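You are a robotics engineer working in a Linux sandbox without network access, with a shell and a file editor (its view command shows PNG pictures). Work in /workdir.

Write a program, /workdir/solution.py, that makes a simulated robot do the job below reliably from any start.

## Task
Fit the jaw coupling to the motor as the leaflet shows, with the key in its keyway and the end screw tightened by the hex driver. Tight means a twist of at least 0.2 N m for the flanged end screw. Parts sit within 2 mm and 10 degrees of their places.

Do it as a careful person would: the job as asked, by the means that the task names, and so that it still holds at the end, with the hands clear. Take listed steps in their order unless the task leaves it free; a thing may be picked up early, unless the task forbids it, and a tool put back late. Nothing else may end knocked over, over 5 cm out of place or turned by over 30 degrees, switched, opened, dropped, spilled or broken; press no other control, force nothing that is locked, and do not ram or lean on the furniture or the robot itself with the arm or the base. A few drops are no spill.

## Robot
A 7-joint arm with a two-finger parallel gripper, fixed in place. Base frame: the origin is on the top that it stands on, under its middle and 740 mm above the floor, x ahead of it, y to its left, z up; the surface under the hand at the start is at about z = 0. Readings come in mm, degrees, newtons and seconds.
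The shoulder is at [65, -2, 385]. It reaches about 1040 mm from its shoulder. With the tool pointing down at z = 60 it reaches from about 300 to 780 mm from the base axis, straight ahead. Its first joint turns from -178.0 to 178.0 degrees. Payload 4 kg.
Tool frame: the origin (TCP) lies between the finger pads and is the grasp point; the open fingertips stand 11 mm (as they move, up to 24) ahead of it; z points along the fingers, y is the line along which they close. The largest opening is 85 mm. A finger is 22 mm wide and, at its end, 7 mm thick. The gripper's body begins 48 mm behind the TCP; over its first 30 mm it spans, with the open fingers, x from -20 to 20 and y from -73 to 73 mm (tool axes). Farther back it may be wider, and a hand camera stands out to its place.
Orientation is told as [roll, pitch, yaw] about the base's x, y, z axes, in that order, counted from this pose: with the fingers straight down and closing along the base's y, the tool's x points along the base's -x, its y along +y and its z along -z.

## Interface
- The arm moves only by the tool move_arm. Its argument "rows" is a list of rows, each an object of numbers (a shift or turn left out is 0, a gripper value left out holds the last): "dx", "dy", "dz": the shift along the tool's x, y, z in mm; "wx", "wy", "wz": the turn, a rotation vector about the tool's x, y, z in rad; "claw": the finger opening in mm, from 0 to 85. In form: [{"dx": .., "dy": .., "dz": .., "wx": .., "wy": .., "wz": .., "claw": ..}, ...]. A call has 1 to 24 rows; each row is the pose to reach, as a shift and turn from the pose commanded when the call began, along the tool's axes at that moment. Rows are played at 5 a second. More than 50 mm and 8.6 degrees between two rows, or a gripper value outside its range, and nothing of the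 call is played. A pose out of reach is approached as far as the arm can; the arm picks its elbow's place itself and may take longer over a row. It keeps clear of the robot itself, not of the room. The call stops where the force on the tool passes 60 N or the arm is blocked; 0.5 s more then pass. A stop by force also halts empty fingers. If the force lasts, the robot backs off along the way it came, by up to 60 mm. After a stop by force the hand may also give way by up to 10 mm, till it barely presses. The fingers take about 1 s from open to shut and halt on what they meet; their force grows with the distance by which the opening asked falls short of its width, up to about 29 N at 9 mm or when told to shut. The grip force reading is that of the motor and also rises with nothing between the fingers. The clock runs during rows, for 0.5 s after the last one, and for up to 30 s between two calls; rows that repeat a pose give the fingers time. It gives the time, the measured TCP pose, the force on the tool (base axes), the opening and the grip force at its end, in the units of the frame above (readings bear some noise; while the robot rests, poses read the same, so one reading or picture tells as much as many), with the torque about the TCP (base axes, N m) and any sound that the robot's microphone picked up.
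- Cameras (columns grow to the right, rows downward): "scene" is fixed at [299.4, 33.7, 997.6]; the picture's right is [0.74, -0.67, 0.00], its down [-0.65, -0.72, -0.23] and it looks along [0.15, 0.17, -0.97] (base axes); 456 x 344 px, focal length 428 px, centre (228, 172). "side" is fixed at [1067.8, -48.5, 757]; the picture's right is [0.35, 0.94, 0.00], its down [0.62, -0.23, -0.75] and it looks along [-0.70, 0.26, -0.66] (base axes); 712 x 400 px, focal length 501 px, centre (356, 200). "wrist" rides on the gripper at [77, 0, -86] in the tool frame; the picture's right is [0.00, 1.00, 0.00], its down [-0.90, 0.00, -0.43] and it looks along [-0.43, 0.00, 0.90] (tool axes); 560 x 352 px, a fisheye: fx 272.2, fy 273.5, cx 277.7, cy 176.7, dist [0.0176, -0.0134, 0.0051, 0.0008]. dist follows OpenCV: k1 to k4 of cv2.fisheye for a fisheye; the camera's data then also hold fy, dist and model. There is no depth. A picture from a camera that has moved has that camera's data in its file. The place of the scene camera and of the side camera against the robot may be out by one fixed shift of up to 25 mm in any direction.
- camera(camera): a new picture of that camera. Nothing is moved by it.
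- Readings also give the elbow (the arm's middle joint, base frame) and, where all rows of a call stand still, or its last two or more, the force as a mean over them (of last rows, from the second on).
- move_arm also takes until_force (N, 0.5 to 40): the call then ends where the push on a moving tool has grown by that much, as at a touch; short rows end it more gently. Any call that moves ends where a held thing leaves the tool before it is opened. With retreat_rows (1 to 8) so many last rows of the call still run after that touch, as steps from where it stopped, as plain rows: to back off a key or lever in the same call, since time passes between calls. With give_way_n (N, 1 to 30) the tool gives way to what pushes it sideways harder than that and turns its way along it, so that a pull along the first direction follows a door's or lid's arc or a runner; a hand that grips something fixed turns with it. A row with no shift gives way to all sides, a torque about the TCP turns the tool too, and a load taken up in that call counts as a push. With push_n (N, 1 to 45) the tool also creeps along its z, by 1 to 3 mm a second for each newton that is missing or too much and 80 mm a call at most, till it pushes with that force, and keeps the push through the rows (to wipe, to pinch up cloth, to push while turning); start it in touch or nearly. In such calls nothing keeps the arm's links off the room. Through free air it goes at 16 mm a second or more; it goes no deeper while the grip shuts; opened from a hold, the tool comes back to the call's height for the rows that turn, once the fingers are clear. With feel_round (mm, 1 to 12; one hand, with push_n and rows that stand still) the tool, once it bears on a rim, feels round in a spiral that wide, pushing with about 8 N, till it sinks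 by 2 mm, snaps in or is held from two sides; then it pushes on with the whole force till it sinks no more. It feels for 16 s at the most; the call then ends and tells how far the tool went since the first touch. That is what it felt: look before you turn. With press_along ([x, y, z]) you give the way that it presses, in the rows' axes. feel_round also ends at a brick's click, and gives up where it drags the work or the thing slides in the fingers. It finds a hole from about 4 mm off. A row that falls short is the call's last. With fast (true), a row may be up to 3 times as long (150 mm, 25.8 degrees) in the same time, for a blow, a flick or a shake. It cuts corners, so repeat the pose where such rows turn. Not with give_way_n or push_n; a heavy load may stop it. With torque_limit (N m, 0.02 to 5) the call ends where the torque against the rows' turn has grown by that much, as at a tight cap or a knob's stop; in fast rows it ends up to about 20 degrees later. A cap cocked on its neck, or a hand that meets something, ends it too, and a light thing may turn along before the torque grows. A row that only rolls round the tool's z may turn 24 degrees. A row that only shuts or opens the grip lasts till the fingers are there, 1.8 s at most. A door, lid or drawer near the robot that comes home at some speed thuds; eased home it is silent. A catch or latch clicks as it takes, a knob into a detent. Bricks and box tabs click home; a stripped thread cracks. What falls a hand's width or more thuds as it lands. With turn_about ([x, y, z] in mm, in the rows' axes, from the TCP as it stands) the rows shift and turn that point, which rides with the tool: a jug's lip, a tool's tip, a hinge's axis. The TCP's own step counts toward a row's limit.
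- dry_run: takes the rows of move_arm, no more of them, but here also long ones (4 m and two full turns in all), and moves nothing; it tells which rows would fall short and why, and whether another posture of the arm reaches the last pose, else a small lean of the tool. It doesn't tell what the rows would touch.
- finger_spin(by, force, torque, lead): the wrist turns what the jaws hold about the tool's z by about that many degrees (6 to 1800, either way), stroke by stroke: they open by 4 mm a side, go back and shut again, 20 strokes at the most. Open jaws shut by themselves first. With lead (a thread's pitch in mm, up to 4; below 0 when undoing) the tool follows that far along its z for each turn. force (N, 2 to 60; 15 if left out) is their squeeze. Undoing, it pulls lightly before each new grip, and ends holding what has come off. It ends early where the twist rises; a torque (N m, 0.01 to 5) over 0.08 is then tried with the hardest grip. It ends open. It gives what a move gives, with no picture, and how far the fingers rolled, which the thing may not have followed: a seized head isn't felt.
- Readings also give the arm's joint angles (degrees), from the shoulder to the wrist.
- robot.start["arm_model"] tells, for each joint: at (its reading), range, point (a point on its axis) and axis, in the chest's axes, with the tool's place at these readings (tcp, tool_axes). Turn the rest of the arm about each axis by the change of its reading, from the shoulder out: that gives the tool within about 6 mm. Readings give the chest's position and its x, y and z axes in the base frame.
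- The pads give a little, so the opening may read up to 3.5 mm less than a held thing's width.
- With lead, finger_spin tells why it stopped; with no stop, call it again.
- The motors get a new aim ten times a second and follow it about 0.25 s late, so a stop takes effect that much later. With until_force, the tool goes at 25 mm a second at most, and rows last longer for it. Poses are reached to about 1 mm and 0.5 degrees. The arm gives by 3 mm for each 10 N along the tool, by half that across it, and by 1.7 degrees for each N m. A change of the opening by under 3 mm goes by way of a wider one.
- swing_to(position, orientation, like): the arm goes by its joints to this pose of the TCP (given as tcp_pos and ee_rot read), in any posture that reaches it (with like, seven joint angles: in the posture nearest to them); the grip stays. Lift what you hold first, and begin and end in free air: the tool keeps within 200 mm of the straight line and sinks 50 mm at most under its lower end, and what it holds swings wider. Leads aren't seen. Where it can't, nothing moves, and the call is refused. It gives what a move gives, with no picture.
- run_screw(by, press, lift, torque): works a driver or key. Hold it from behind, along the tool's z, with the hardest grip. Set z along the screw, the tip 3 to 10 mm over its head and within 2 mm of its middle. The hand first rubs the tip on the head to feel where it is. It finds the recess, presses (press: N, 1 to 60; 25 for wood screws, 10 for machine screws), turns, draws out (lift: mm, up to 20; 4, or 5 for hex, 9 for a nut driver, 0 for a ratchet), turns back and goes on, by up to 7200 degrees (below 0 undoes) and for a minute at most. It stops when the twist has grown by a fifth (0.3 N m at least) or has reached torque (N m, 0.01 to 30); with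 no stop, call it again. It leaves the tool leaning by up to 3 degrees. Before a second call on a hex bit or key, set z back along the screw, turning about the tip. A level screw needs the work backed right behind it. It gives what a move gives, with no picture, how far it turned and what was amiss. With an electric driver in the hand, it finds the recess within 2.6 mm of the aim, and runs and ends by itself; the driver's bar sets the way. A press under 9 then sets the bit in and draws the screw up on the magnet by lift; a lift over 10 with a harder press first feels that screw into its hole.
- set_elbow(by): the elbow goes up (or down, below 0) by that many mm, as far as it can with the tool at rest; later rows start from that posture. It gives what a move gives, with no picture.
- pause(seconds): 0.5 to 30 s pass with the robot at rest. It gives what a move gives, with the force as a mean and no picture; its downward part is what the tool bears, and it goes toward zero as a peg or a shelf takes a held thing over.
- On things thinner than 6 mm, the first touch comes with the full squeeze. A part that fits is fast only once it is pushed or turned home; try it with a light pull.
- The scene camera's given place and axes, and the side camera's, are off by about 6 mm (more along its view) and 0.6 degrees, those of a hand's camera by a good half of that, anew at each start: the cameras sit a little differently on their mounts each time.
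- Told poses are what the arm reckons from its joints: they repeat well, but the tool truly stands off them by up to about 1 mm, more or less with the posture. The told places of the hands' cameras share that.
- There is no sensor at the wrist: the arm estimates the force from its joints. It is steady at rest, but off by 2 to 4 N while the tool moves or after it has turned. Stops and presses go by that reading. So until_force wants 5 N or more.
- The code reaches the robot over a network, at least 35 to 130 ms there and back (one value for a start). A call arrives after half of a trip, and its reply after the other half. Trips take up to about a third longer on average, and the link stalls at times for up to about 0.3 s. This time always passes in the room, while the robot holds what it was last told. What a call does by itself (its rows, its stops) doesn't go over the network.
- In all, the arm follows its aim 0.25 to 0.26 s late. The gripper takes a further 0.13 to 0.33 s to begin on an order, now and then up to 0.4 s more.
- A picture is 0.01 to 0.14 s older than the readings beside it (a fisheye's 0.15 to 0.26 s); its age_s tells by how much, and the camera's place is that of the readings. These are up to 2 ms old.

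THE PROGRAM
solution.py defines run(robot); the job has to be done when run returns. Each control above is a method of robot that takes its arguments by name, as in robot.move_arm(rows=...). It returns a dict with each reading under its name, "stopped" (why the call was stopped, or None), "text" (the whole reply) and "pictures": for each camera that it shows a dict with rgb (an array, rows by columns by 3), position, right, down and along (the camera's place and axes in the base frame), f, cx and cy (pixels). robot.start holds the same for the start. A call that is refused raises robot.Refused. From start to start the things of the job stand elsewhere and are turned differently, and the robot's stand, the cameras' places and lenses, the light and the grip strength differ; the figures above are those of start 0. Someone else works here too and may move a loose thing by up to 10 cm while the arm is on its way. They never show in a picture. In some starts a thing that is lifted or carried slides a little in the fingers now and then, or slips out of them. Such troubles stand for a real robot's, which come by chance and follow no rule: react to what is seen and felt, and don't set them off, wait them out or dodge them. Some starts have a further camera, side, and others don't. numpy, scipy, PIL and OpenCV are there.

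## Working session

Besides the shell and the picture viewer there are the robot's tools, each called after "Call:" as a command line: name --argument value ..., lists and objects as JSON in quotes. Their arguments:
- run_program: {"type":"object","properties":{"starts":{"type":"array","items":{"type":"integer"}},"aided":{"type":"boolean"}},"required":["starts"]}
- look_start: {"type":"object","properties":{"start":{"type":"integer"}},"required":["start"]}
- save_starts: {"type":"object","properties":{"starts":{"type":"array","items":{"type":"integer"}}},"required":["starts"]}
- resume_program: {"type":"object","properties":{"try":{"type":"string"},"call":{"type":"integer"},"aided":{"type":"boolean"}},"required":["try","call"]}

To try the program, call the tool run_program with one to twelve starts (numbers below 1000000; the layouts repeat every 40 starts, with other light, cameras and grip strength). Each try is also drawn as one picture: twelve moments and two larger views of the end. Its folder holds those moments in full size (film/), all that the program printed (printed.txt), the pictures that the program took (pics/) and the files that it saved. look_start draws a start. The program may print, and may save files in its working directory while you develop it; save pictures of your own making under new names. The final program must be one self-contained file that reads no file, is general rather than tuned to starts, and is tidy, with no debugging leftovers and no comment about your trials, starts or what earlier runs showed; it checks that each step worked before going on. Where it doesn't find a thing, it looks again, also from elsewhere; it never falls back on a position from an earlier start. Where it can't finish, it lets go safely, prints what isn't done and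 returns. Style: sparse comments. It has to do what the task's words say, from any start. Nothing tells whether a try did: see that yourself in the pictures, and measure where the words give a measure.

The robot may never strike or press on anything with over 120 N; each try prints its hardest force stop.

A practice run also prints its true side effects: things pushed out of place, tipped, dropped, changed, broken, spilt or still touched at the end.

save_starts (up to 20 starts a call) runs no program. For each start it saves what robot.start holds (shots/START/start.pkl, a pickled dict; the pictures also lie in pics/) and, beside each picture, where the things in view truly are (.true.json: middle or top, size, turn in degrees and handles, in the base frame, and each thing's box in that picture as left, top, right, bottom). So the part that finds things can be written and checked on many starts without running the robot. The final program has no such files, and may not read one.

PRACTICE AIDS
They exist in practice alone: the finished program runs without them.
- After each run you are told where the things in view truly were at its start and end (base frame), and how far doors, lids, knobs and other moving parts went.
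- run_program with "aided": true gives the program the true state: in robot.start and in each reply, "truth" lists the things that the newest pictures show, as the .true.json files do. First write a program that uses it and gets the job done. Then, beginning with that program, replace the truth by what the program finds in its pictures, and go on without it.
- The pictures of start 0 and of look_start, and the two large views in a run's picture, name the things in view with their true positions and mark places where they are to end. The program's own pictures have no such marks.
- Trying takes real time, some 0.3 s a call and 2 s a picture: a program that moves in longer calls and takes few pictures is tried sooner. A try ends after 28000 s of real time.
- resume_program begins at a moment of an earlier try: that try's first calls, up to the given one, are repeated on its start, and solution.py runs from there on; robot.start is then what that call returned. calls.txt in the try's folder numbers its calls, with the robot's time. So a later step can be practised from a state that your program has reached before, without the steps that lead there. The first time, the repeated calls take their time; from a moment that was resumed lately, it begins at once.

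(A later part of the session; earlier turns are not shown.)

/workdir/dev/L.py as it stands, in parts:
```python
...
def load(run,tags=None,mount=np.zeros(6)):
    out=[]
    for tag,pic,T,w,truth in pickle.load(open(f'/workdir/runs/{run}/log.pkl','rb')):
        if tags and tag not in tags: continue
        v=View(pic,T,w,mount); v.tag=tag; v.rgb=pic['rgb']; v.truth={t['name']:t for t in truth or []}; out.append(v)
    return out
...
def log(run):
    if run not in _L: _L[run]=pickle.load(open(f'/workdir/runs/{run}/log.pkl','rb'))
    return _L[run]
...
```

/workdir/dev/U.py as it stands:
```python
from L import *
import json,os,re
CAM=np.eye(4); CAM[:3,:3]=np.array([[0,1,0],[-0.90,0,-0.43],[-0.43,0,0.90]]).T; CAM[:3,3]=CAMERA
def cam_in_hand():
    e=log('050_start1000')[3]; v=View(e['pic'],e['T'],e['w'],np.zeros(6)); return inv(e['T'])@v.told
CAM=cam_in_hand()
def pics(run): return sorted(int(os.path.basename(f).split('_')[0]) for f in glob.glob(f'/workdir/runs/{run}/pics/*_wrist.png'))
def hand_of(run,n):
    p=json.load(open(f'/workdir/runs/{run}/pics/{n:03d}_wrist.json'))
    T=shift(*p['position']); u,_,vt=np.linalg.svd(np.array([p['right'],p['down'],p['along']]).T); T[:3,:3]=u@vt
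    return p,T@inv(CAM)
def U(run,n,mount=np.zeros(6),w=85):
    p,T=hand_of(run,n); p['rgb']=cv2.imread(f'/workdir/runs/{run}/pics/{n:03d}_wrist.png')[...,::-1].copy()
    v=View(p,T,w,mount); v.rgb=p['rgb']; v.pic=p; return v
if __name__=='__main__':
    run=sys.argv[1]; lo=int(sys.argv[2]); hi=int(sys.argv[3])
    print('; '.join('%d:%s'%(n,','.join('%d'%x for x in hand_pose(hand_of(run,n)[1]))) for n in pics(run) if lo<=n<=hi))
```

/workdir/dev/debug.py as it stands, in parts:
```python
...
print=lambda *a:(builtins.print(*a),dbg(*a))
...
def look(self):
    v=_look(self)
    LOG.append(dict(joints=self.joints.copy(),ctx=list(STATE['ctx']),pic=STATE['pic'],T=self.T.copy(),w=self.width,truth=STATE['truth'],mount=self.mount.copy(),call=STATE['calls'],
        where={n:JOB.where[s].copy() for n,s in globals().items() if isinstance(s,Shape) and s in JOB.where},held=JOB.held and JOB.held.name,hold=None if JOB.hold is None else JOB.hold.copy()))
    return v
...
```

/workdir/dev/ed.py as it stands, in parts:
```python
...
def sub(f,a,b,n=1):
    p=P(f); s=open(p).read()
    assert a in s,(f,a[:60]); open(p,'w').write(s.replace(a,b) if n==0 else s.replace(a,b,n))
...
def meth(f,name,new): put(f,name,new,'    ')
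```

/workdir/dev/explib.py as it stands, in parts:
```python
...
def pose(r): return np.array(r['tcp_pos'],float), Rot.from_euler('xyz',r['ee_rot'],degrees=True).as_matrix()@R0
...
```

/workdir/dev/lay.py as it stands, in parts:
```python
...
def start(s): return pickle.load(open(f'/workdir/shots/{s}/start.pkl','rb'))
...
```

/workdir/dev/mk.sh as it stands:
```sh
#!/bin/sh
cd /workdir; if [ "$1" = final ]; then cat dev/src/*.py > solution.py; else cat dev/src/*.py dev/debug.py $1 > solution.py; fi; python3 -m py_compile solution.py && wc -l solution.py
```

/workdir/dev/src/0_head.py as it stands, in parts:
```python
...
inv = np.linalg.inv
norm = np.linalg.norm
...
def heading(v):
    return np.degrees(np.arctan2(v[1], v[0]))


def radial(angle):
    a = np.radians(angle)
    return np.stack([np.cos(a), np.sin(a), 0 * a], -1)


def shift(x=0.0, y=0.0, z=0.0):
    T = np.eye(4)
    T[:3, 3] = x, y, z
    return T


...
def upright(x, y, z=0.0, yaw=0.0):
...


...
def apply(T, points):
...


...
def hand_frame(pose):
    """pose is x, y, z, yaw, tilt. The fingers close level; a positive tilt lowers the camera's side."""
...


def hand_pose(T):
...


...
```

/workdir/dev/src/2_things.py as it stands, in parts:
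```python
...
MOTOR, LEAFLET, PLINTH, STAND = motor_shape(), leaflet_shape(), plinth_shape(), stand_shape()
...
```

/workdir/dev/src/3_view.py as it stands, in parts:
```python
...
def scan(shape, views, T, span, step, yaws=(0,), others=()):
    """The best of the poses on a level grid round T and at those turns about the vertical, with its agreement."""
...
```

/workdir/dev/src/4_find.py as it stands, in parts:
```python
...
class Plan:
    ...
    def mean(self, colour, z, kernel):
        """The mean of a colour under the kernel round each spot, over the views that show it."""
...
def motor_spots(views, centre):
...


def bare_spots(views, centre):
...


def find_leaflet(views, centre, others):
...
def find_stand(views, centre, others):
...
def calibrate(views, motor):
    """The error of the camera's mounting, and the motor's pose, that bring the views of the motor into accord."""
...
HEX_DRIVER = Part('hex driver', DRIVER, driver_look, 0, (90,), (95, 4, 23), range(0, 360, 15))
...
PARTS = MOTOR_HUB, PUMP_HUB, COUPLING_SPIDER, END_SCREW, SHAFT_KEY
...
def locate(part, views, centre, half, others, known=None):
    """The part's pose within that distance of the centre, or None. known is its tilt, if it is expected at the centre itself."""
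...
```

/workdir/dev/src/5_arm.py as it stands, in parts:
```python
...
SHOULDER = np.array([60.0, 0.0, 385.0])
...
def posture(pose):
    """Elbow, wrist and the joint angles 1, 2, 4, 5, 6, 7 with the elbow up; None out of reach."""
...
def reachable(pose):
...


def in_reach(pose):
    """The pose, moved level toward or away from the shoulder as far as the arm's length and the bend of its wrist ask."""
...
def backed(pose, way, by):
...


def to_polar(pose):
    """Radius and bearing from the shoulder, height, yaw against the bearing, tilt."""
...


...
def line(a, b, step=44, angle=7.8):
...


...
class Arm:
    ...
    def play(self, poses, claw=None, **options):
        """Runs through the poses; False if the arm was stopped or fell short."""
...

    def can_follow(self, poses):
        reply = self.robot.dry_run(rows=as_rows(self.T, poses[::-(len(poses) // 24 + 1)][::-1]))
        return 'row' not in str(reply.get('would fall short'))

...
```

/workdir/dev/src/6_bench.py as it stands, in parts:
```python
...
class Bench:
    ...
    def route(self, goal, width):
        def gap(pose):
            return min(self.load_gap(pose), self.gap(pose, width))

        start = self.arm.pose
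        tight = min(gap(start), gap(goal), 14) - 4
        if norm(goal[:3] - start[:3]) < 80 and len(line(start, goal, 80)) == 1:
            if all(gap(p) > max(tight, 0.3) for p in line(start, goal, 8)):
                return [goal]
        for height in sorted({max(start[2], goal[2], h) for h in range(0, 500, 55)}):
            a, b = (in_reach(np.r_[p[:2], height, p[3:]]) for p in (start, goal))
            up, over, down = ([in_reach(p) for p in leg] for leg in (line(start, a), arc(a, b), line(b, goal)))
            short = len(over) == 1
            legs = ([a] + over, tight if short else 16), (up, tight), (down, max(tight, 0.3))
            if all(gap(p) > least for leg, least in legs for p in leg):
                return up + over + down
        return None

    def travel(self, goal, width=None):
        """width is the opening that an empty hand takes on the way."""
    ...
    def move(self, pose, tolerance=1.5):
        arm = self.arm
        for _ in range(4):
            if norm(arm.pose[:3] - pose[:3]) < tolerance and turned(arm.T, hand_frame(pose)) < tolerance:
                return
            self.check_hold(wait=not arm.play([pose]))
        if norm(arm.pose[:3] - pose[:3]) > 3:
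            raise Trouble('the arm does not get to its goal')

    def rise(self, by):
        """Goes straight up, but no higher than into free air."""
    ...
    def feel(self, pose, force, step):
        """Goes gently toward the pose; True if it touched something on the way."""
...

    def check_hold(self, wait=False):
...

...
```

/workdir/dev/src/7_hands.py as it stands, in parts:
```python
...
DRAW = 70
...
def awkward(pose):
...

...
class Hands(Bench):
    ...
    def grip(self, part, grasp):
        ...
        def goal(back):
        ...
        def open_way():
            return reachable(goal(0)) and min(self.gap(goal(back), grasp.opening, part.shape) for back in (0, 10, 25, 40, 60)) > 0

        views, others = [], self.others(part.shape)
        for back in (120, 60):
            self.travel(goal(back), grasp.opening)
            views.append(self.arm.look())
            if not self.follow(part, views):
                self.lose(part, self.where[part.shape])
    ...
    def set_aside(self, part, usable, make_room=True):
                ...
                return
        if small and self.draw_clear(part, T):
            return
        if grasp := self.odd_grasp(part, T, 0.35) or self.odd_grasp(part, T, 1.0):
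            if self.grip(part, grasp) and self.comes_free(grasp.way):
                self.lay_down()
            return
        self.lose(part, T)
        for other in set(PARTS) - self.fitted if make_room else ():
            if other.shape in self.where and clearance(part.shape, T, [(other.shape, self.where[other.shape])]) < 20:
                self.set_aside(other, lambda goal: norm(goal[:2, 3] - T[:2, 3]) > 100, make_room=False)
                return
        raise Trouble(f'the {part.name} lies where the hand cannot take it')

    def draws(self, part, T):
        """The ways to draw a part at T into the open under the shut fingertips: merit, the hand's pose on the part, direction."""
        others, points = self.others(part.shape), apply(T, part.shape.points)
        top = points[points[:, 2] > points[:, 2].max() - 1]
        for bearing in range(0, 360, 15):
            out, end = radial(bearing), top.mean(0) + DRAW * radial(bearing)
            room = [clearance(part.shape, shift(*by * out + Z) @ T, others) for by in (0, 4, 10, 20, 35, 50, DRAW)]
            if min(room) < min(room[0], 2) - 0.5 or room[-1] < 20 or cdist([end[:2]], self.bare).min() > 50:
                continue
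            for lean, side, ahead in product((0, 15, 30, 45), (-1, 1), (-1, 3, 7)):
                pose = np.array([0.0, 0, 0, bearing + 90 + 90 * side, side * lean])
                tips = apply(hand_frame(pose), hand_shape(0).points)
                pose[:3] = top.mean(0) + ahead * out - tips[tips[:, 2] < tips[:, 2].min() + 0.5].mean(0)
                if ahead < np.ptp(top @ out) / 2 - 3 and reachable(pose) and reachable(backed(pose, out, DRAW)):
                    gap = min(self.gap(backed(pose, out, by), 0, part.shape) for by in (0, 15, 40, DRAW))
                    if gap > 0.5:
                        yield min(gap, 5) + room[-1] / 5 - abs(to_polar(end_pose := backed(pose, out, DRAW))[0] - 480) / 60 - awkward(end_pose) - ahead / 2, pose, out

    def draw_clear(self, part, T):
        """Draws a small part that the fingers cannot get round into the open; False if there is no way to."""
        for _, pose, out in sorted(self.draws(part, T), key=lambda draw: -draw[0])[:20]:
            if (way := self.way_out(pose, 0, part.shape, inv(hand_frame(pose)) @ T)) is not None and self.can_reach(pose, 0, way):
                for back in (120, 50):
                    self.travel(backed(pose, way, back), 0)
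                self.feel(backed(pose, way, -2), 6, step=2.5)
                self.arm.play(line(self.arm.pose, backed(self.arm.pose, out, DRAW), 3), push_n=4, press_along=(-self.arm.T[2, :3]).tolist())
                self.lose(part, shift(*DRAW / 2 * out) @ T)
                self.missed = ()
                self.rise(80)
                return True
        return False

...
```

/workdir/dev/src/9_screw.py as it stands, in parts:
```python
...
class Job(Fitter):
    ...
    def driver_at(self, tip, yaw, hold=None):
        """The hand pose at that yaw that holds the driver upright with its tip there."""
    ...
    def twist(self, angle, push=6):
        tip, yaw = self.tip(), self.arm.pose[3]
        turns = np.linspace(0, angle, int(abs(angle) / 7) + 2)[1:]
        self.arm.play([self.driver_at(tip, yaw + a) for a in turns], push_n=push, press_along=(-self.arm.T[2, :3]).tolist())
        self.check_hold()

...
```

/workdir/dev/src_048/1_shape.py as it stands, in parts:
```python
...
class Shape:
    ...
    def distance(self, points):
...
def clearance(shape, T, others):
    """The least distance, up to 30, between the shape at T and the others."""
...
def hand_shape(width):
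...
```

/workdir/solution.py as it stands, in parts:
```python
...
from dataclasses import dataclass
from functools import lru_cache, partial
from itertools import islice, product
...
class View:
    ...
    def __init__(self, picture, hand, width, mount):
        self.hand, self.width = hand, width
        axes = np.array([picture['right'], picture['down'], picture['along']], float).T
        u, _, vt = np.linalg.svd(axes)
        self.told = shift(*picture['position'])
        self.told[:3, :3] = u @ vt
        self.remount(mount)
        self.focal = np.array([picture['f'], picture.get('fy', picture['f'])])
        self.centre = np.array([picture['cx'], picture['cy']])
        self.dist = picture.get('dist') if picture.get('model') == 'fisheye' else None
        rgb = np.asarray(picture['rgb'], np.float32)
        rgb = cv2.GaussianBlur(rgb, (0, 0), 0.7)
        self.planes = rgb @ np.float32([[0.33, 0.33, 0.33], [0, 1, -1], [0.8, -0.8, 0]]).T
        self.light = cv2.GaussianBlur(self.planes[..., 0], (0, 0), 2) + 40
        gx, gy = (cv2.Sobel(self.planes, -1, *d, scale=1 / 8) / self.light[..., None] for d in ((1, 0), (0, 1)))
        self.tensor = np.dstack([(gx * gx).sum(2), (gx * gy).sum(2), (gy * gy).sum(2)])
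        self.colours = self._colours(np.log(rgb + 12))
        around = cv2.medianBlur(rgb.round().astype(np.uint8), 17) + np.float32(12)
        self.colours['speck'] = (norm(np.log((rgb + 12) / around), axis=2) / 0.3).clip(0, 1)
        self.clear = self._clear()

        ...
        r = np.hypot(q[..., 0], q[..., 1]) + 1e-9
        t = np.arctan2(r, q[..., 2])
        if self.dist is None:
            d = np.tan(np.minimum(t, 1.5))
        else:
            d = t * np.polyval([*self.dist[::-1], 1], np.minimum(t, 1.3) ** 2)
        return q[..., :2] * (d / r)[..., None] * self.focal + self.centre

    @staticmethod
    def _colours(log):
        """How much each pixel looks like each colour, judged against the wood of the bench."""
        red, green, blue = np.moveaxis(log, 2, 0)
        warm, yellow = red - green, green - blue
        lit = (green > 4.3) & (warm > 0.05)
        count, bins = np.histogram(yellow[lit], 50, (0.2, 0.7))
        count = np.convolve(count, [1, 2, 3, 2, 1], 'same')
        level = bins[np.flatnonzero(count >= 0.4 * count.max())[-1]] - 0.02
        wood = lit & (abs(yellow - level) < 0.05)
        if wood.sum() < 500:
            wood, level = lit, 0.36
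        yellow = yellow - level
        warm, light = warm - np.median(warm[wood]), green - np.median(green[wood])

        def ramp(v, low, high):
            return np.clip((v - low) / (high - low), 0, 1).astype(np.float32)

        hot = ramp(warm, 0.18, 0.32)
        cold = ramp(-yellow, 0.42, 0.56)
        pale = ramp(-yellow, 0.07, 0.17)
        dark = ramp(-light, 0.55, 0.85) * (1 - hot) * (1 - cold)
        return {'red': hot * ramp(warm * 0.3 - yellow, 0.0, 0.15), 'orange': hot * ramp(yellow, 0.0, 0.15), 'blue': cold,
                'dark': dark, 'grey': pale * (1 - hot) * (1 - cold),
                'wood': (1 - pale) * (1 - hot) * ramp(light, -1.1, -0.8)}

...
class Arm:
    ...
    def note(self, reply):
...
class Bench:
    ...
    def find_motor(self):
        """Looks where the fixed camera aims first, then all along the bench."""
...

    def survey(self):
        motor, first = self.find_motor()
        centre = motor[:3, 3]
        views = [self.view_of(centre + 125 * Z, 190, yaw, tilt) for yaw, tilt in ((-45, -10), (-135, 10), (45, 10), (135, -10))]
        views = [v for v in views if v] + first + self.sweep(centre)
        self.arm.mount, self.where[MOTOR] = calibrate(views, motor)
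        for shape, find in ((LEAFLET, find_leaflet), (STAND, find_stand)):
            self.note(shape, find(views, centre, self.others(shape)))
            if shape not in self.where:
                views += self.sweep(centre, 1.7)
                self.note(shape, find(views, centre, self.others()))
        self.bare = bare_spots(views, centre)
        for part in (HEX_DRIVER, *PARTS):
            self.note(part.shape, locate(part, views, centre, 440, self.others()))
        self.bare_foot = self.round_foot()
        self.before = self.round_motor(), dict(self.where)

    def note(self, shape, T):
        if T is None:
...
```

```bash
cd /workdir/dev; cat > t43.py <<'E'
from U import *
Lg=log('053_start14'); e=Lg[64]; print(e['ctx'],hand_pose(e['T']),e['w'],e['joints'])
M=e['where']['MOTOR']; pose=hand_pose(e['T']); print('motor',M[:3,3],heading(M[:3,0]))
p=np.r_[414.2,207.1,131.4,pose[3:]]
print('moved',p[:3]-pose[:3], 'local',apply(inv(M),p[:3]))
H=hand_shape(12); T=hand_frame(p)
for k,S in e['where'].items(): print(k,round(clearance(H,T,[(globals()[k],S)]),1),end='; ')
print(); 
for i,pc in enumerate(H.pieces): 
    l=apply(inv(M)@T,pc); d=MOTOR.distance(l); print(i,d.min().round(1),l[d.argmin()].round(),pc[d.argmin()].round())
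print('shaft top in tool',apply(inv(T)@M,[0,0,143.5]))
print(posture(p))
E
python3 t43.py; ls ../runs/053_start14/pics | head -3
```

```text
['set_aside:key', 'grip:key'] [ 404.5  211.2  151.9 -168.2  -30. ] 11.6 [ 57.2  34.9  19.4 141.3 -12.3 -21.  -19.4]
motor [501.51 205.66   0.  ] -134.89723763477224
moved [  9.7  -4.1 -20.5] local [ 60.61 -62.86 131.4 ]
MOTOR 1.0; LEAFLET 30.0; PLINTH 30.0; STAND 30.0; HUB 30.0; KEY 30.0; SCREW 30.0; SPIDER 30.0; PUMP 30.0; DRIVER 30.0; 
0 1.3 [ 49. -48. 112.] [ 6.  6. 25.]
1 7.6 [ 52. -42. 120.] [11. 13. 19.]
2 26.5 [ 70. -61. 143.] [  0.   7. -13.]
3 7.6 [ 39. -56. 115.] [11. -6. 25.]
4 15.1 [ 38. -63. 120.] [ 11. -13.  19.]
5 27.3 [ 67. -75. 139.] [ -7.  -7. -13.]
6 68.4 [ 117. -113.  175.] [-43. -11. -75.]
7 108.2 [ 152. -123.  224.] [ -48.    0. -135.]
8 77.5 [ 67. -47. 221.] [ 48.  17. -76.]
9 126.6 [120. -45. 270.] [  35.   47. -140.]
shaft top in tool [79.81 19.26 32.11]
(array([258.67, 171.95, 713.69]), array([262.72, 175.45, 399.43]), array([ 40.88,  38.64, 140.39,  29.98, -29.15,   1.03]))
000_scene.json
000_scene.png
000_side.json
```

View /workdir/runs/053_start14/film/07_474s.png

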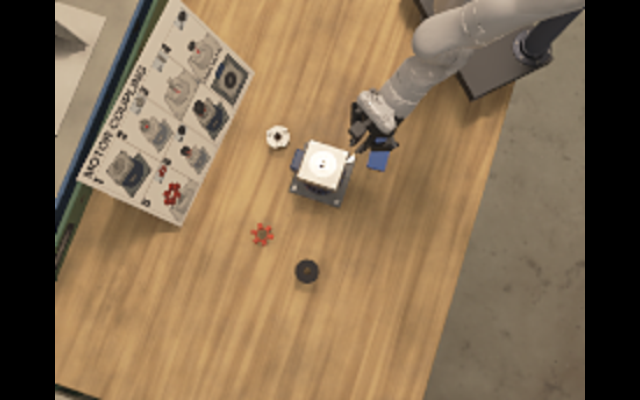

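```bash
cd /workdir/dev; cat ed.py; cat > p1.py <<'E'
from ed import *
sub('6_bench','''        if norm(goal[:3] - start[:3]) < 80 and len(line(start, goal, 80)) == 1:
            if all(gap(p) > max(tight, 0.3) for p in line(start, goal, 8)):
                return [goal]
''','')
sub('6_bench','''            legs = ([a] + over, tight if short else 16), (up, tight), (down, max(tight, 0.3))
''','''            legs = [([a] + over, tight if short else 16), (up, tight), (down, max(tight, 0.3))]
            legs += [([in_reach(p) for p in line(end, top, 12)[:12]], min(tight, 0.3)) for end, top in ((start, a), (goal, b))]
''')
sub('6_bench','''            self.check_hold(wait=not arm.play([pose]))
        if norm(arm.pose[:3] - pose[:3]) > 3:
''','''            self.check_hold(wait=not arm.play([pose]))
            if arm.stopped:
                break
        if norm(arm.pose[:3] - pose[:3]) > 3:
''')
sub('7_hands','''            return reachable(goal(0)) and min(self.gap(goal(back), grasp.opening, part.shape) for back in (0, 10, 25, 40, 60)) > 0

        views, others = [], self.others(part.shape)
        for back in (120, 60):
            self.travel(goal(back), grasp.opening)
            views.append(self.arm.look())
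''','''            return reachable(goal(0)) and all(self.gap(goal(back), grasp.opening, part.shape) > 0 for back in range(0, 110, 12))

        views, others = [], self.others(part.shape)
        self.travel(goal(120), grasp.opening)
        for back in (120, 60):
            self.move(in_reach(goal(back)), 3)
            views.append(self.arm.look())
''')
meth('7_hands','draws','''    def draws(self, part, T):
        """The ways to draw a part at T into the open under the shut fingertips: merit, the hand's pose on the part, direction."""
        others, points = self.others(part.shape), apply(T, part.shape.points)
        top = points[points[:, 2] > points[:, 2].max() - 1]
        for bearing in range(0, 360, 15):
            out = radial(bearing)
            room = [clearance(part.shape, shift(*by * out + Z) @ T, others) for by in (0, 4, 10, 20, 35, 50, DRAW)]
            if min(room) < min(room[0], 2) - 0.5 or room[-1] < 20 or cdist([(top[0] + DRAW * out)[:2]], self.bare).min() > 50:
                continue
            for lean, side, ahead in product((0, 15, 30, 45, 58), (-1, 1), (-1, 3, 7)):
                pose = np.array([0.0, 0, 0, bearing + 90 + 90 * side, side * lean])
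                tips = apply(hand_frame(pose), hand_shape(0).points)
                pose[:3] = top.mean(0) + ahead * out - tips[tips[:, 2] < tips[:, 2].min() + 0.5].mean(0)
                end = backed(pose, out, DRAW)
                if ahead < np.ptp(top @ out) / 2 - 3 and reachable(pose) and reachable(end):
                    gap = min(self.gap(backed(pose, out, by), 0, part.shape) for by in (0, 15, 40, DRAW))
                    if gap > 0.5:
                        yield min(gap, 5) + room[-1] / 5 - abs(to_polar(end)[0] - 480) / 60 - awkward(end) - ahead / 2, pose, out
''')
sub('7_hands','''                for back in (120, 50):
                    self.travel(backed(pose, way, back), 0)
                self.feel(backed(pose, way, -2), 6, step=2.5)
                self.arm.play(line(self.arm.pose, backed(self.arm.pose, out, DRAW), 3), push_n=4, press_along=(-self.arm.T[2, :3]).tolist())
''','''                self.travel(backed(pose, way, 120), 0)
                self.move(backed(pose, way, 50))
                self.feel(backed(pose, way, -2), 6, step=2.5)
                self.arm.press(line(self.arm.pose, backed(self.arm.pose, out, DRAW), 3), 4)
''')
sub('5_arm','''    def can_follow(self, poses):''','''    def press(self, poses, force):
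        """Runs through the poses while pressing downward."""
        self.play(poses, push_n=force, press_along=(-self.T[2, :3]).tolist())

    def can_follow(self, poses):''')
sub('9_screw','''        self.arm.play([self.driver_at(tip, yaw + a) for a in turns], push_n=push, press_along=(-self.arm.T[2, :3]).tolist())
''','''        self.arm.press([self.driver_at(tip, yaw + a) for a in turns], push)
''')
sub('7_hands','''        for other in set(PARTS) - self.fitted if make_room else ():
            if other.shape in self.where and clearance(part.shape, T, [(other.shape, self.where[other.shape])]) < 20:
''','''        loose = [other for other in PARTS if other not in self.fitted and other.shape in self.where]
        for other in loose if make_room else ():
            if clearance(part.shape, T, [(other.shape, self.where[other.shape])]) < 20:
''')
E
python3 p1.py; python3 t42.py
```

```text
import re
def P(f): return f if f.startswith('/') else '/workdir/dev/src/'+f+('' if f.endswith('.py') else '.py')
def sub(f,a,b,n=1):
    p=P(f); s=open(p).read()
    assert a in s,(f,a[:60]); open(p,'w').write(s.replace(a,b) if n==0 else s.replace(a,b,n))
def put(f,name,new,indent=''):
    """replace def/class name with new text"""
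    p=P(f); s=open(p).read()
    m=re.search(r'^%s(def|class) %s\b'%(indent,name),s,re.M); assert m,(f,name)
    e=re.search(r'^ {0,%d}\S'%len(indent),s[m.end():].split('\n',1)[1],re.M)
    rest=s[m.end():].split('\n',1)[1]; tail=rest[e.start():] if e else ''
    body=rest[:e.start()] if e else rest; blank=body[len(body.rstrip('\n'))+1:]
    open(p,'w').write(s[:m.start()]+(new.strip('\n')+'\n'+blank if new else '')+tail)
def meth(f,name,new): put(f,name,new,'    ')
(36, -55, 8, 70) 26 20 (np.float64(5.3), array([240., -58.]), -120) 3s
(52, -52, 8, -45) 39 20 (np.float64(7.1), array([270., -45.]), -90) 3s
(52, -52, 8, 45) 31 20 (np.float64(7.1), array([270., -45.]), -90) 3s
(-50, -49, 8, 48) 22 20 (np.float64(6.2), array([165., -58.]), 165) 3s
(0, -57, 8, 0) 0 0 [] 2s
(20, -69, 0, 0) 19 19 (np.float64(4.1), array([270., -58.]), -90) 3s
(-69, 10, 0, 90) 8 8 (np.float64(4.0), array([180., -45.]), 180) 2s
(58, 0, 8, 90) 0 0 [] 1s
(40, 55, 8, 10) 0 0 [] 1s
(0, 69, 0, 0) 0 0 [] 1s
```

```bash
cd /workdir/dev; ./mk.sh
```

```text
2172 solution.py
```

Call:
run_program --starts '[1448,1000,1196,1502,1544,1585,1627,1669,1710,1752,1794,1817]' --aided true

```text
start 1448: the program ran to its end; ended at 1222 s after 807 calls; force stops 0; side effects: none; picture: runs/054_start1448/film.png
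truly, at the start (base frame, mm): motor hub middle [338.0, 281.0, 20.0], turned 106.0 degrees; shaft key middle [590.0, -182.0, 3.0], turned 12.0 degrees; coupling spider middle [378.0, 54.0, 8.0], turned 167.0 degrees; pump hub middle [547.0, 28.0, 20.0], turned 0.0 degrees; flanged end screw middle [513.0, -275.0, 11.0], turned 167.0 degrees; hex driver middle [696.0, -173.0, 71.0], turned -15.0 degrees; parts block middle [643.0, -158.0, 17.0], turned -15.0 degrees; leaflet middle [628.0, 181.0, 133.0], turned -45.0 degrees
truly, at the end (base frame, mm): motor hub middle [467.0, -99.0, 139.0], turned -45.0 degrees; shaft key middle [460.0, -106.0, 131.0], turned -135.0 degrees; coupling spider middle [467.0, -99.0, 152.0], turned 135.0 degrees; pump hub middle [468.0, -99.0, 165.0], turned -45.0 degrees; flanged end screw middle [467.0, -99.0, 141.0], turned 12.0 degrees; hex driver middle [696.0, -173.0, 71.0], turned 12.0 degrees; parts block middle [643.0, -158.0, 17.0], turned -15.0 degrees; leaflet middle [628.0, 181.0, 133.0], turned -45.0 degrees
Trouble: the end screw slipped out of the fingers.
The coupling is fitted and the end screw is tight.

start 1000: the program ran to its end; ended at 1752 s after 1190 calls; force stops 0; side effects: none; picture: runs/054_start1000/film.png
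truly, at the start (base frame, mm): motor hub middle [679.0, 181.0, 20.0], turned -7.0 degrees; coupling spider middle [467.0, 309.0, 8.0], turned -19.0 degrees; pump hub middle [264.0, 246.0, 20.0], turned -143.0 degrees; flanged end screw middle [749.0, 365.0, 11.0], turned -80.0 degrees; leaflet middle [440.0, 540.0, 133.0], turned -5.0 degrees
truly, at the end (base frame, mm): motor hub middle [550.0, 210.0, 139.0], turned -1.0 degrees; coupling spider middle [551.0, 210.0, 152.0], turned -120.0 degrees; pump hub middle [551.0, 210.0, 165.0], turned -121.0 degrees; flanged end screw middle [550.0, 210.0, 141.0], turned 11.0 degrees; hex driver middle [863.0, 218.0, 71.0], turned 34.0 degrees; parts block middle [810.0, 232.0, 17.0], turned -15.0 degrees; leaflet middle [440.0, 540.0, 133.0], turned -5.0 degrees
Trouble: the key slipped out of the fingers.
Trouble: the end screw slipped out of the fingers.
Trouble: the end screw slipped out of the fingers.
Trouble: the pump hub slipped out of the fingers.
Trouble: the pump hub slipped out of the fingers.
The coupling is fitted and the end screw is tight.

start 1196: the simulator could not run this start; take another

start 1502: the simulator could not run this start; take another

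start 1544: the simulator could not run this start; take another

start 1585: the program ran to its end; ended at 1103 s after 723 calls; force stops 0; side effects: none; picture: runs/054_start1585/film.png
truly, at the start (base frame, mm): motor hub middle [661.0, 347.0, 20.0], turned 171.0 degrees; shaft key middle [537.0, 93.0, 12.0], turned 94.0 degrees; coupling spider middle [502.0, 18.0, 8.0], turned -132.0 degrees; pump hub middle [730.0, 243.0, 20.0], turned 46.0 degrees; flanged end screw middle [434.0, -33.0, 11.0], turned -156.0 degrees; lid middle [530.0, -431.0, 153.0], turned -120.0 degrees; hex driver middle [355.0, 73.0, 71.0], turned -125.0 degrees; penetrating oil can middle [530.0, -431.0, 81.0], turned -120.0 degrees; parts block middle [386.0, 118.0, 17.0], turned -125.0 degrees; leaflet middle [842.0, 22.0, 133.0], turned -143.0 degrees
truly, at the end (base frame, mm): motor hub middle [573.0, 205.0, 139.0], turned -134.0 degrees; shaft key middle [566.0, 211.0, 131.0], turned -135.0 degrees; coupling spider middle [573.0, 205.0, 152.0], turned -134.0 degrees; pump hub middle [574.0, 205.0, 165.0], turned -15.0 degrees; flanged end screw middle [573.0, 205.0, 141.0], turned -127.0 degrees; hex driver middle [356.0, 73.0, 71.0], turned -77.0 degrees; parts block middle [387.0, 118.0, 17.0], turned -125.0 degrees; leaflet middle [842.0, 22.0, 133.0], turned -143.0 degrees
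Trouble: the pump hub slipped out of the fingers.
Trouble: the pump hub slipped out of the fingers.
The coupling is fitted and the end screw is tight.

start 1627: the simulator could not run this start; take another

start 1669: the program ran to its end; ended at 1006 s after 647 calls; force stops 0; side effects: none; picture: runs/054_start1669/film.png
truly, at the start (base frame, mm): motor hub middle [797.0, 224.0, 20.0], turned 162.0 degrees; coupling spider middle [709.0, 220.0, 8.0], turned 15.0 degrees; pump hub middle [529.0, 53.0, 20.0], turned 65.0 degrees; flanged end screw middle [436.0, 220.0, 11.0], turned -70.0 degrees; hex driver middle [252.0, 295.0, 71.0], turned 154.0 degrees; parts block middle [301.0, 271.0, 17.0], turned 154.0 degrees
truly, at the end (base frame, mm): motor hub middle [550.0, 190.0, 139.0], turned -180.0 degrees; coupling spider middle [550.0, 191.0, 152.0], turned 0.0 degrees; pump hub middle [551.0, 191.0, 165.0], turned -180.0 degrees; flanged end screw middle [550.0, 190.0, 141.0], turned 125.0 degrees; leaflet middle [539.0, -131.0, 133.0], turned 175.0 degrees; hex driver middle [250.0, 294.0, 71.0], turned -124.0 degrees; parts block middle [301.0, 271.0, 17.0], turned 154.0 degrees
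The coupling is fitted and the end screw is tight.

start 1710: the simulator could not run this start; take another

start 1752: the program ran to its end; ended at 1305 s after 821 calls; force stops 0; side effects: none; picture: runs/054_start1752/film.png
truly, at the start (base frame, mm): motor hub middle [744.0, 267.0, 20.0], turned -106.0 degrees; shaft key middle [410.0, -9.0, 12.0], turned 40.0 degrees; coupling spider middle [704.0, 370.0, 8.0], turned -144.0 degrees; pump hub middle [580.0, 34.0, 20.0], turned 2.0 degrees; flanged end screw middle [441.0, 77.0, 11.0], turned 104.0 degrees; leaflet middle [676.0, -97.0, 133.0], turned -132.0 degrees; hex driver middle [281.0, -22.0, 71.0], turned -132.0 degrees
truly, at the end (base frame, mm): motor hub middle [538.0, 170.0, 139.0], turned -135.0 degrees; shaft key middle [531.0, 176.0, 131.0], turned 134.0 degrees; coupling spider middle [538.0, 170.0, 152.0], turned -135.0 degrees; pump hub middle [538.0, 170.0, 165.0], turned 106.0 degrees; flanged end screw middle [537.0, 170.0, 141.0], turned 141.0 degrees; leaflet middle [676.0, -97.0, 133.0], turned -132.0 degrees; hex driver middle [282.0, -24.0, 71.0], turned 8.0 degrees; parts block middle [319.0, 19.0, 17.0], turned -131.0 degrees
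The coupling is fitted and the end screw is tight.

start 1794: the program ran to its end; ended at 1128 s after 768 calls; force stops 0; side effects: none; picture: runs/054_start1794/film.png
truly, at the start (base frame, mm): motor hub middle [742.0, 449.0, 20.0], turned 146.0 degrees; coupling spider middle [691.0, 307.0, 8.0], turned -137.0 degrees; pump hub middle [671.0, 110.0, 20.0], turned 24.0 degrees; flanged end screw middle [435.0, 59.0, 11.0], turned -20.0 degrees; hex driver middle [421.0, -59.0, 71.0], turned -136.0 degrees; parts block middle [461.0, -21.0, 17.0], turned -136.0 degrees
truly, at the end (base frame, mm): motor hub middle [537.0, 170.0, 139.0], turned -133.0 degrees; coupling spider middle [537.0, 170.0, 152.0], turned -135.0 degrees; pump hub middle [537.0, 170.0, 165.0], turned 103.0 degrees; flanged end screw middle [537.0, 170.0, 141.0], turned 0.0 degrees; hex driver middle [422.0, -59.0, 71.0], turned -16.0 degrees; leaflet middle [680.0, -105.0, 133.0], turned -132.0 degrees; parts block middle [462.0, -21.0, 17.0], turned -136.0 degrees
The coupling is fitted and the end screw is tight.

start 1817: the simulator could not run this start; take another
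```

```bash
cd /workdir; df -h /workdir /tmp | cat; free -g; du -sh runs; for s in 1196 1502 1544 1627 1710 1817; do echo "== $s"; ls runs/054_start$s 2>&1 | tr '\n' ' '; tail -2 runs/054_start$s/dbg.txt 2>/dev/null | cut -c1-150; done
```

```text
Filesystem      Size  Used Avail Use% Mounted on
/dev/vda        252G   17G   65G  20% /
/dev/vda        252G   17G   65G  20% /
               total        used        free      shared  buff/cache   available
Mem:               3           0           3           0           0           3
Swap:              0           0           0
15G	runs
== 1196
dbg.txt pics printed.txt solution.py    0     0    unwind 27.99
== 1502
dbg.txt pics printed.txt solution.py    0     0    unwind -21.69
== 1544
dbg.txt pics printed.txt solution.py    0     0    unwind 18.03
== 1627
dbg.txt pics printed.txt solution.py    0     0    unwind 22.37
== 1710
dbg.txt pics printed.txt solution.py    0     0    unwind -7.55
  37    53    unwind -14.70
== 1817
dbg.txt pics printed.txt solution.py    0     0    unwind 64.96
```

```bash
cd /workdir/dev; cat chk.py | head -40; python3 chk.py 054; grep -hE "CRASH|STOP|TROUBLE|unwind" ../runs/054_start*/dbg.txt | grep -v "left the tool" | sed 's/  */ /g' | cut -c1-140 | head -30
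```

```text
from L import *
import L as LL,re
for f in sorted(glob.glob('/workdir/runs/%s_*/log.pkl'%sys.argv[1])):
    r=f.split('/')[3]; Lg=log(r); M=Lg[-1]['where']['MOTOR']
    t=[(e['call'],e['truth']['shaft key']) for e in Lg if 'shaft key' in e['truth']][-1]
    d=open(f.replace('log.pkl','dbg.txt')).read(); ls=d.split('\n')
    knocks=sum('<grip False' in l and '<feel' in ls[i-1] for i,l in enumerate(ls))
    J=np.array([e['joints'] for e in Lg])
    print(r[9:],'key',apply(inv(M),t[1]['centre']).round(),t[1]['tilt'],'missed grips',knocks,'slips',d.count('Trouble: the')and len(re.findall('Trouble: .*slipped',d)),'unwind',d.count('unwind')-1,'DRY',d.count('DRY'),'crash',d.count('CRASH'),'j1 %.0f..%.0f'%(J[:,0].min(),J[:,0].max()))
    LL._L.clear()
1000 key [ -0.  -9. 131.] 180 missed grips 2 slips 5 unwind 1 DRY 0 crash 0 j1 -38..104
1448 key [  0. -10. 131.] 0 missed grips 1 slips 1 unwind 2 DRY 0 crash 0 j1 -84..62
1585 key [  1.  -9. 131.] 0 missed grips 0 slips 2 unwind 0 DRY 0 crash 0 j1 -16..40
1669 key [  0. -10. 131.] 0 missed grips 0 slips 0 unwind 0 DRY 0 crash 0 j1 -24..49
1752 key [  0.  -9. 131.] 0 missed grips 0 slips 0 unwind 0 DRY 0 crash 0 j1 -32..39
1794 key [ -1.  -8. 131.] 0 missed grips 0 slips 0 unwind 0 DRY 0 crash 0 j1 -31..42
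 0 0 unwind 30.58
 181 240 TROUBLE in put_down the key slipped out of the fingers
 366 513 TROUBLE in set_aside the end screw slipped out of the fingers
 367 514 unwind 27.38
 485 683 TROUBLE in insert the end screw slipped out of the fingers
1060 1565 TROUBLE in insert the pump hub slipped out of the fingers
1093 1611 TROUBLE in put_down the pump hub slipped out of the fingers
 0 0 unwind 27.99
 0 0 unwind -5.57
 29 43 unwind -51.63
 308 444 TROUBLE in mount the end screw slipped out of the fingers
 309 444 unwind -31.14
 0 0 unwind -21.69
 0 0 unwind 18.03
 0 0 unwind 22.17
 589 917 TROUBLE in put_down the pump hub slipped out of the fingers
 624 967 TROUBLE in put_down the pump hub slipped out of the fingers
 0 0 unwind 22.37
 0 0 unwind 19.44
 0 0 unwind -7.55
 37 53 unwind -14.70
 0 0 unwind 26.94
 0 0 unwind 23.62
 0 0 unwind 64.96
```

```bash
cd /workdir/dev; cat U.py; ls -la --time-style=full-iso ../runs/054_start1196/pics | tail -3; ls -la --time-style=full-iso ../runs/054_start1502/pics | tail -2;  ls -la --time-style=full-iso ../runs/054_start1817/pics | tail -2; ls -la --time-style=full-iso ../runs/054_start1710/pics | tail -2; for s in 1448 1000 1585; do ls -la --time-style=full-iso ../runs/054_start$s/pics | grep "wrist.png" | sed -n '15,16p' | awk '{print $7,$9}'; done; ls -la --time-style=full-iso ../runs/054_start1196/
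```

```text
from L import *
import json,os,re
CAM=np.eye(4); CAM[:3,:3]=np.array([[0,1,0],[-0.90,0,-0.43],[-0.43,0,0.90]]).T; CAM[:3,3]=CAMERA
def cam_in_hand():
    e=log('050_start1000')[3]; v=View(e['pic'],e['T'],e['w'],np.zeros(6)); return inv(e['T'])@v.told
CAM=cam_in_hand()
def pics(run): return sorted(int(os.path.basename(f).split('_')[0]) for f in glob.glob(f'/workdir/runs/{run}/pics/*_wrist.png'))
def hand_of(run,n):
    p=json.load(open(f'/workdir/runs/{run}/pics/{n:03d}_wrist.json'))
    T=shift(*p['position']); u,_,vt=np.linalg.svd(np.array([p['right'],p['down'],p['along']]).T); T[:3,:3]=u@vt
    return p,T@inv(CAM)
def U(run,n,mount=np.zeros(6),w=85):
    p,T=hand_of(run,n); p['rgb']=cv2.imread(f'/workdir/runs/{run}/pics/{n:03d}_wrist.png')[...,::-1].copy()
    v=View(p,T,w,mount); v.rgb=p['rgb']; v.pic=p; return v
if __name__=='__main__':
    run=sys.argv[1]; lo=int(sys.argv[2]); hi=int(sys.argv[3])
    print('; '.join('%d:%s'%(n,','.join('%d'%x for x in hand_pose(hand_of(run,n)[1]))) for n in pics(run) if lo<=n<=hi))
-rw-r--r-- 1 agent agent 275649 1970-01-01 00:00:00.000000000 +0000 064_wrist.png
-rw-r--r-- 1 agent agent    276 1970-01-01 00:00:00.000000000 +0000 068_wrist.json
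-rw-r--r-- 1 agent agent 259223 1970-01-01 00:00:00.000000000 +0000 068_wrist.png
-rw-r--r-- 1 agent agent    272 1970-01-01 00:00:00.000000000 +0000 069_wrist.json
-rw-r--r-- 1 agent agent 270875 1970-01-01 00:00:00.000000000 +0000 069_wrist.png
-rw-r--r-- 1 agent agent    274 1970-01-01 00:00:00.000000000 +0000 088_wrist.json
-rw-r--r-- 1 agent agent 268394 1970-01-01 00:00:00.000000000 +0000 088_wrist.png
-rw-r--r-- 1 agent agent    273 1970-01-01 00:00:00.000000000 +0000 074_wrist.json
-rw-r--r-- 1 agent agent 267338 1970-01-01 00:00:00.000000000 +0000 074_wrist.png
00:00:00.000000000 072_wrist.png
00:00:00.000000000 078_wrist.png
00:00:00.000000000 068_wrist.png
00:00:00.000000000 074_wrist.png
00:00:00.000000000 069_wrist.png
00:00:00.000000000 075_wrist.png
total 132
drwxr-xr-x   4 agent agent   4096 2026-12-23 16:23:09.545496910 +0000 .
drwxr-xr-x 210 agent agent  12288 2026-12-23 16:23:13.905497094 +0000 ..
drwxr-xr-x   2 agent agent   4096 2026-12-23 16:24:41.906744033 +0000 .link
-rw-r--r--   1 agent agent     27 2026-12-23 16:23:09.573496912 +0000 dbg.txt
drwxr-xr-x   2 agent agent   4096 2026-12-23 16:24:41.906160092 +0000 pics
-rw-r--r--   1 agent agent      0 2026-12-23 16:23:09.188426635 +0000 printed.txt
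-rw-r--r--   1 agent agent 104910 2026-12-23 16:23:08.634284579 +0000 solution.py
```

```bash
cd /workdir/dev; cat > t44.py <<'E'
from U import *
import resource
def m(tag,t=[time.process_time()]):
    print(tag,resource.getrusage(resource.RUSAGE_SELF).ru_maxrss//1024,'MB %.1fs'%(time.process_time()-t[0])); t[0]=time.process_time()
m('start')
run='054_start1196'; ns=pics(run)[1:]; views=[U(run,n) for n in ns]; m('views %d'%len(views))
print({k:(a.dtype,a.nbytes//1000) for k,a in {**vars(views[0]),**views[0].colours}.items() if isinstance(a,np.ndarray) and a.size>1000})
xy=motor_spots([views[0]],SHOULDER+500*radial(28))[0][1]; m('spots')
v=views[1]; value,T=scan(MOTOR,[v],upright(*xy),21,1.5,np.arange(0,90,3)); m('scan %.2f'%value)
views=views[2:6]+[views[1],views[0]]+views[6:]
mount,M=calibrate(views,T); m('calib'); c=M[:3,3]; others=[(PLINTH,np.eye(4)),(MOTOR,M)]
Lf=find_leaflet(views,c,others); m('leaflet'); others.append((LEAFLET,Lf))
S=find_stand(views,c,others); m('stand'); others.append((STAND,S))
bare_spots(views,c); m('bare')
for p in (HEX_DRIVER,*PARTS): others.append((p.shape,locate(p,views,c,440,others))); m(p.name)
E
python3 - <<'E'
import re
s=open('/workdir/dev/U.py').read()
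if 'cam.npy' not in s:
    s=s.replace("CAM=cam_in_hand()","if not os.path.exists('/workdir/dev/cam.npy'): np.save('/workdir/dev/cam.npy',cam_in_hand())\nCAM=np.load('/workdir/dev/cam.npy')")
    open('/workdir/dev/U.py','w').write(s)
E
python3 -c "import U"; python3 t44.py
```

```text
start 102 MB 0.0s
views 14 286 MB 0.6s
{'planes': (dtype('float32'), 2365), 'light': (dtype('float32'), 788), 'tensor': (dtype('float32'), 2365), 'clear': (dtype('float32'), 788), 'rgb': (dtype('uint8'), 591), 'red': (dtype('float32'), 788), 'orange': (dtype('float32'), 788), 'blue': (dtype('float32'), 788), 'dark': (dtype('float32'), 788), 'grey': (dtype('float32'), 788), 'wood': (dtype('float32'), 788), 'speck': (dtype('float32'), 788)}
spots 286 MB 0.0s
scan 0.81 310 MB 1.1s
calib 310 MB 0.4s
leaflet 310 MB 2.1s
stand 310 MB 2.4s
bare 310 MB 0.0s
hex driver 356 MB 1.2s
motor hub 356 MB 3.5s
pump hub 356 MB 2.0s
spider 356 MB 0.9s
end screw 356 MB 1.5s
key 398 MB 1.4s
```

```bash
cd /workdir/dev; cp -r src src_054; cat > p2.py <<'E'
from ed import *
sub('0_head','from functools import lru_cache, partial','from functools import cached_property, lru_cache, partial')
sub('3_view','''        rgb = np.asarray(picture['rgb'], np.float32)
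        rgb = cv2.GaussianBlur(rgb, (0, 0), 0.7)
        self.planes = rgb @ np.float32''','''        self.rgb = np.asarray(picture['rgb'])
        self.planes = self._smooth() @ np.float32''')
sub('3_view','''        self.colours = self._colours(np.log(rgb + 12))
        around = cv2.medianBlur(rgb.round().astype(np.uint8), 17) + np.float32(12)
        self.colours['speck'] = (norm(np.log((rgb + 12) / around), axis=2) / 0.3).clip(0, 1)
''','')
sub('3_view','''    @staticmethod
    def _colours(log):
        """How much each pixel looks like each colour, judged against the wood of the bench."""
        red, green, blue = np.moveaxis(log, 2, 0)
''','''    def _smooth(self):
        return cv2.GaussianBlur(self.rgb.astype(np.float32), (0, 0), 0.7)

    @cached_property
    def colours(self):
        """How much each pixel looks like each colour, judged against the wood of the bench, and like a speck."""
        rgb = self._smooth()
        around = cv2.medianBlur(rgb.round().astype(np.uint8), 17) + np.float32(12)
        red, green, blue = np.moveaxis(np.log(rgb + 12), 2, 0)
''')
sub('3_view','''                'dark': dark, 'grey': pale * (1 - hot) * (1 - cold),
                'wood': (1 - pale) * (1 - hot) * ramp(light, -1.1, -0.8)}''','''                'dark': dark, 'grey': pale * (1 - hot) * (1 - cold), 'wood': (1 - pale) * (1 - hot) * ramp(light, -1.1, -0.8),
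                'speck': ramp(norm(np.log((rgb + 12) / around), axis=2), 0, 0.3)}''')
sub('6_bench','''    def survey(self):
        motor, first = self.find_motor()''','''    def find_all(self):
        motor, first = self.find_motor()''')
sub('6_bench','''            self.note(part.shape, locate(part, views, centre, 440, self.others()))
        self.bare_foot''','''            self.note(part.shape, locate(part, views, centre, 440, self.others()))

    def survey(self):
        self.find_all()
        self.bare_foot''')
E
python3 p2.py; python3 t44.py | tail -7; ./mk.sh final; python3 - <<'E'
import ast,re,collections
s=open('/workdir/solution.py').read(); t=ast.parse(s)
names=collections.Counter(re.findall(r'[A-Za-z_]\w*',s))
defs=[n.name for n in ast.walk(t) if isinstance(n,(ast.FunctionDef,ast.ClassDef))]+[x.id for n in ast.walk(t) if isinstance(n,ast.Assign) for tg in n.targets for x in ast.walk(tg) if isinstance(x,ast.Name)]+[a.asname or a.name for n in ast.walk(t) if isinstance(n,(ast.Import,ast.ImportFrom)) for a in n.names]+[x.attr for x in ast.walk(t) if isinstance(x,ast.Attribute) and isinstance(x.ctx,ast.Store)]
print('once:',sorted({d for d in defs if names[d]<2}))
print(collections.Counter(len(l)//10*10 for l in s.split('\n') if len(l)>120)); print([ (i+1,len(l)) for i,l in enumerate(s.split('\n')) if len(l)>132])
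print(re.findall(r'#[^-\n]*$',s,re.M))
E
```

```text
bare 311 MB 0.0s
hex driver 360 MB 1.3s
motor hub 360 MB 4.0s
pump hub 360 MB 2.2s
spider 360 MB 1.0s
end screw 360 MB 1.7s
key 402 MB 1.4s
2081 solution.py
once: ['run']
Counter({120: 50, 130: 16})
[(633, 133), (640, 139), (838, 138), (929, 133), (995, 133), (1348, 138), (1505, 138), (1747, 138), (1986, 135)]
['# how much each spot of a Plan looks like the part', '# the turn about its axis after which it looks the same; 0 if round', '# the tilts, other than upright, at which it can rest', '# height of the pinch, how far the fingertips pass it, width', '# the directions in which the fingers may close on it', '# its place on the motor: y, z', '# height of its foot where it meets the assembly', '# height of its foot where the fingers let go', '# how much they open then', '# how far above its seat it may seem to stand', '# views of the motor after the last step, and what was where then', "# views of the motor's foot at the outset", '# a part that does not rest on the bench alone', "# the part's pose in the tool frame", '# the direction from which the hand comes', '# the hold as last known for sure', '# more room for the hand after it has met something', "# the hand's poses in the grasps that have just failed", '# where, and at which yaw, the tip last went into the socket', '# feeling for the socket may have eased the screw']
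```

```bash
cd /workdir/dev; awk 'length>130 {print FILENAME":"FNR": "$0}' src/*.py
```

```text
src/4_find.py:94:     rough = least_squares(lambda x: np.r_[np.ravel([v.project(apply(place(x, v), points)) - uv for v, uv in near]) / 10, x / spread],
src/4_find.py:101:     return x[:6], max(turns, key=lambda T: sum(View.sample(v.colours['blue'], v.project(apply(T, terminal_box))).sum() for v in views[:5]))
src/4_find.py:299:     T = max((rated for rated in found if rated[1] is None or clearance(part.shape, rated[1], others) > -3), key=lambda rated: rated[0])[1]
src/5_arm.py:67:     """Poses from a to b round the shoulder. The wrist never passes its end stop, and turns far only with the hand nearly upright."""
src/5_arm.py:133:             self.note(self.robot.swing_to(position=pose[:3].tolist(), orientation=angles.tolist(), like=[j1, j2, 0, j4, j5, j6, j7]))
src/7_hands.py:73:         if abs(tilt) < 59 and min(abs(tipped(part, rest) - goal) for goal in stable) < 4 and over_bench(pose_for(rest, hold), width + 12):
src/7_hands.py:230:             grid = np.array([(a, 0, 0, 0, b, 0) for a, b in product((0, -0.8, 0.8, -1.6, 1.6), (0, -2, 2, -4, 4, -7, 7, -10, 10))], float)
src/8_job.py:76:         x = rough + fit(part.shape, views, lambda x, v: place(rough + x, v), [1, 3 if part is MOTOR_HUB else 0.01], (2, 1.5, 1.2), others)
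src/9_screw.py:131:         """Slides the fingers down the lightly held handle and leans the hand about it, while the socket keeps the tip in place."""
src/9_screw.py:155:         """Turns the screw as far as the wrist goes. True once it is so tight that the facets of the handle push the pads apart."""
src/9_screw.py:202:         poses = sorted((np.r_[apply(hand_frame([*pinch, yaw, tilt]), -PIVOT * Z), yaw, tilt] for yaw in range(0, 360, 5)), key=awkward)
```

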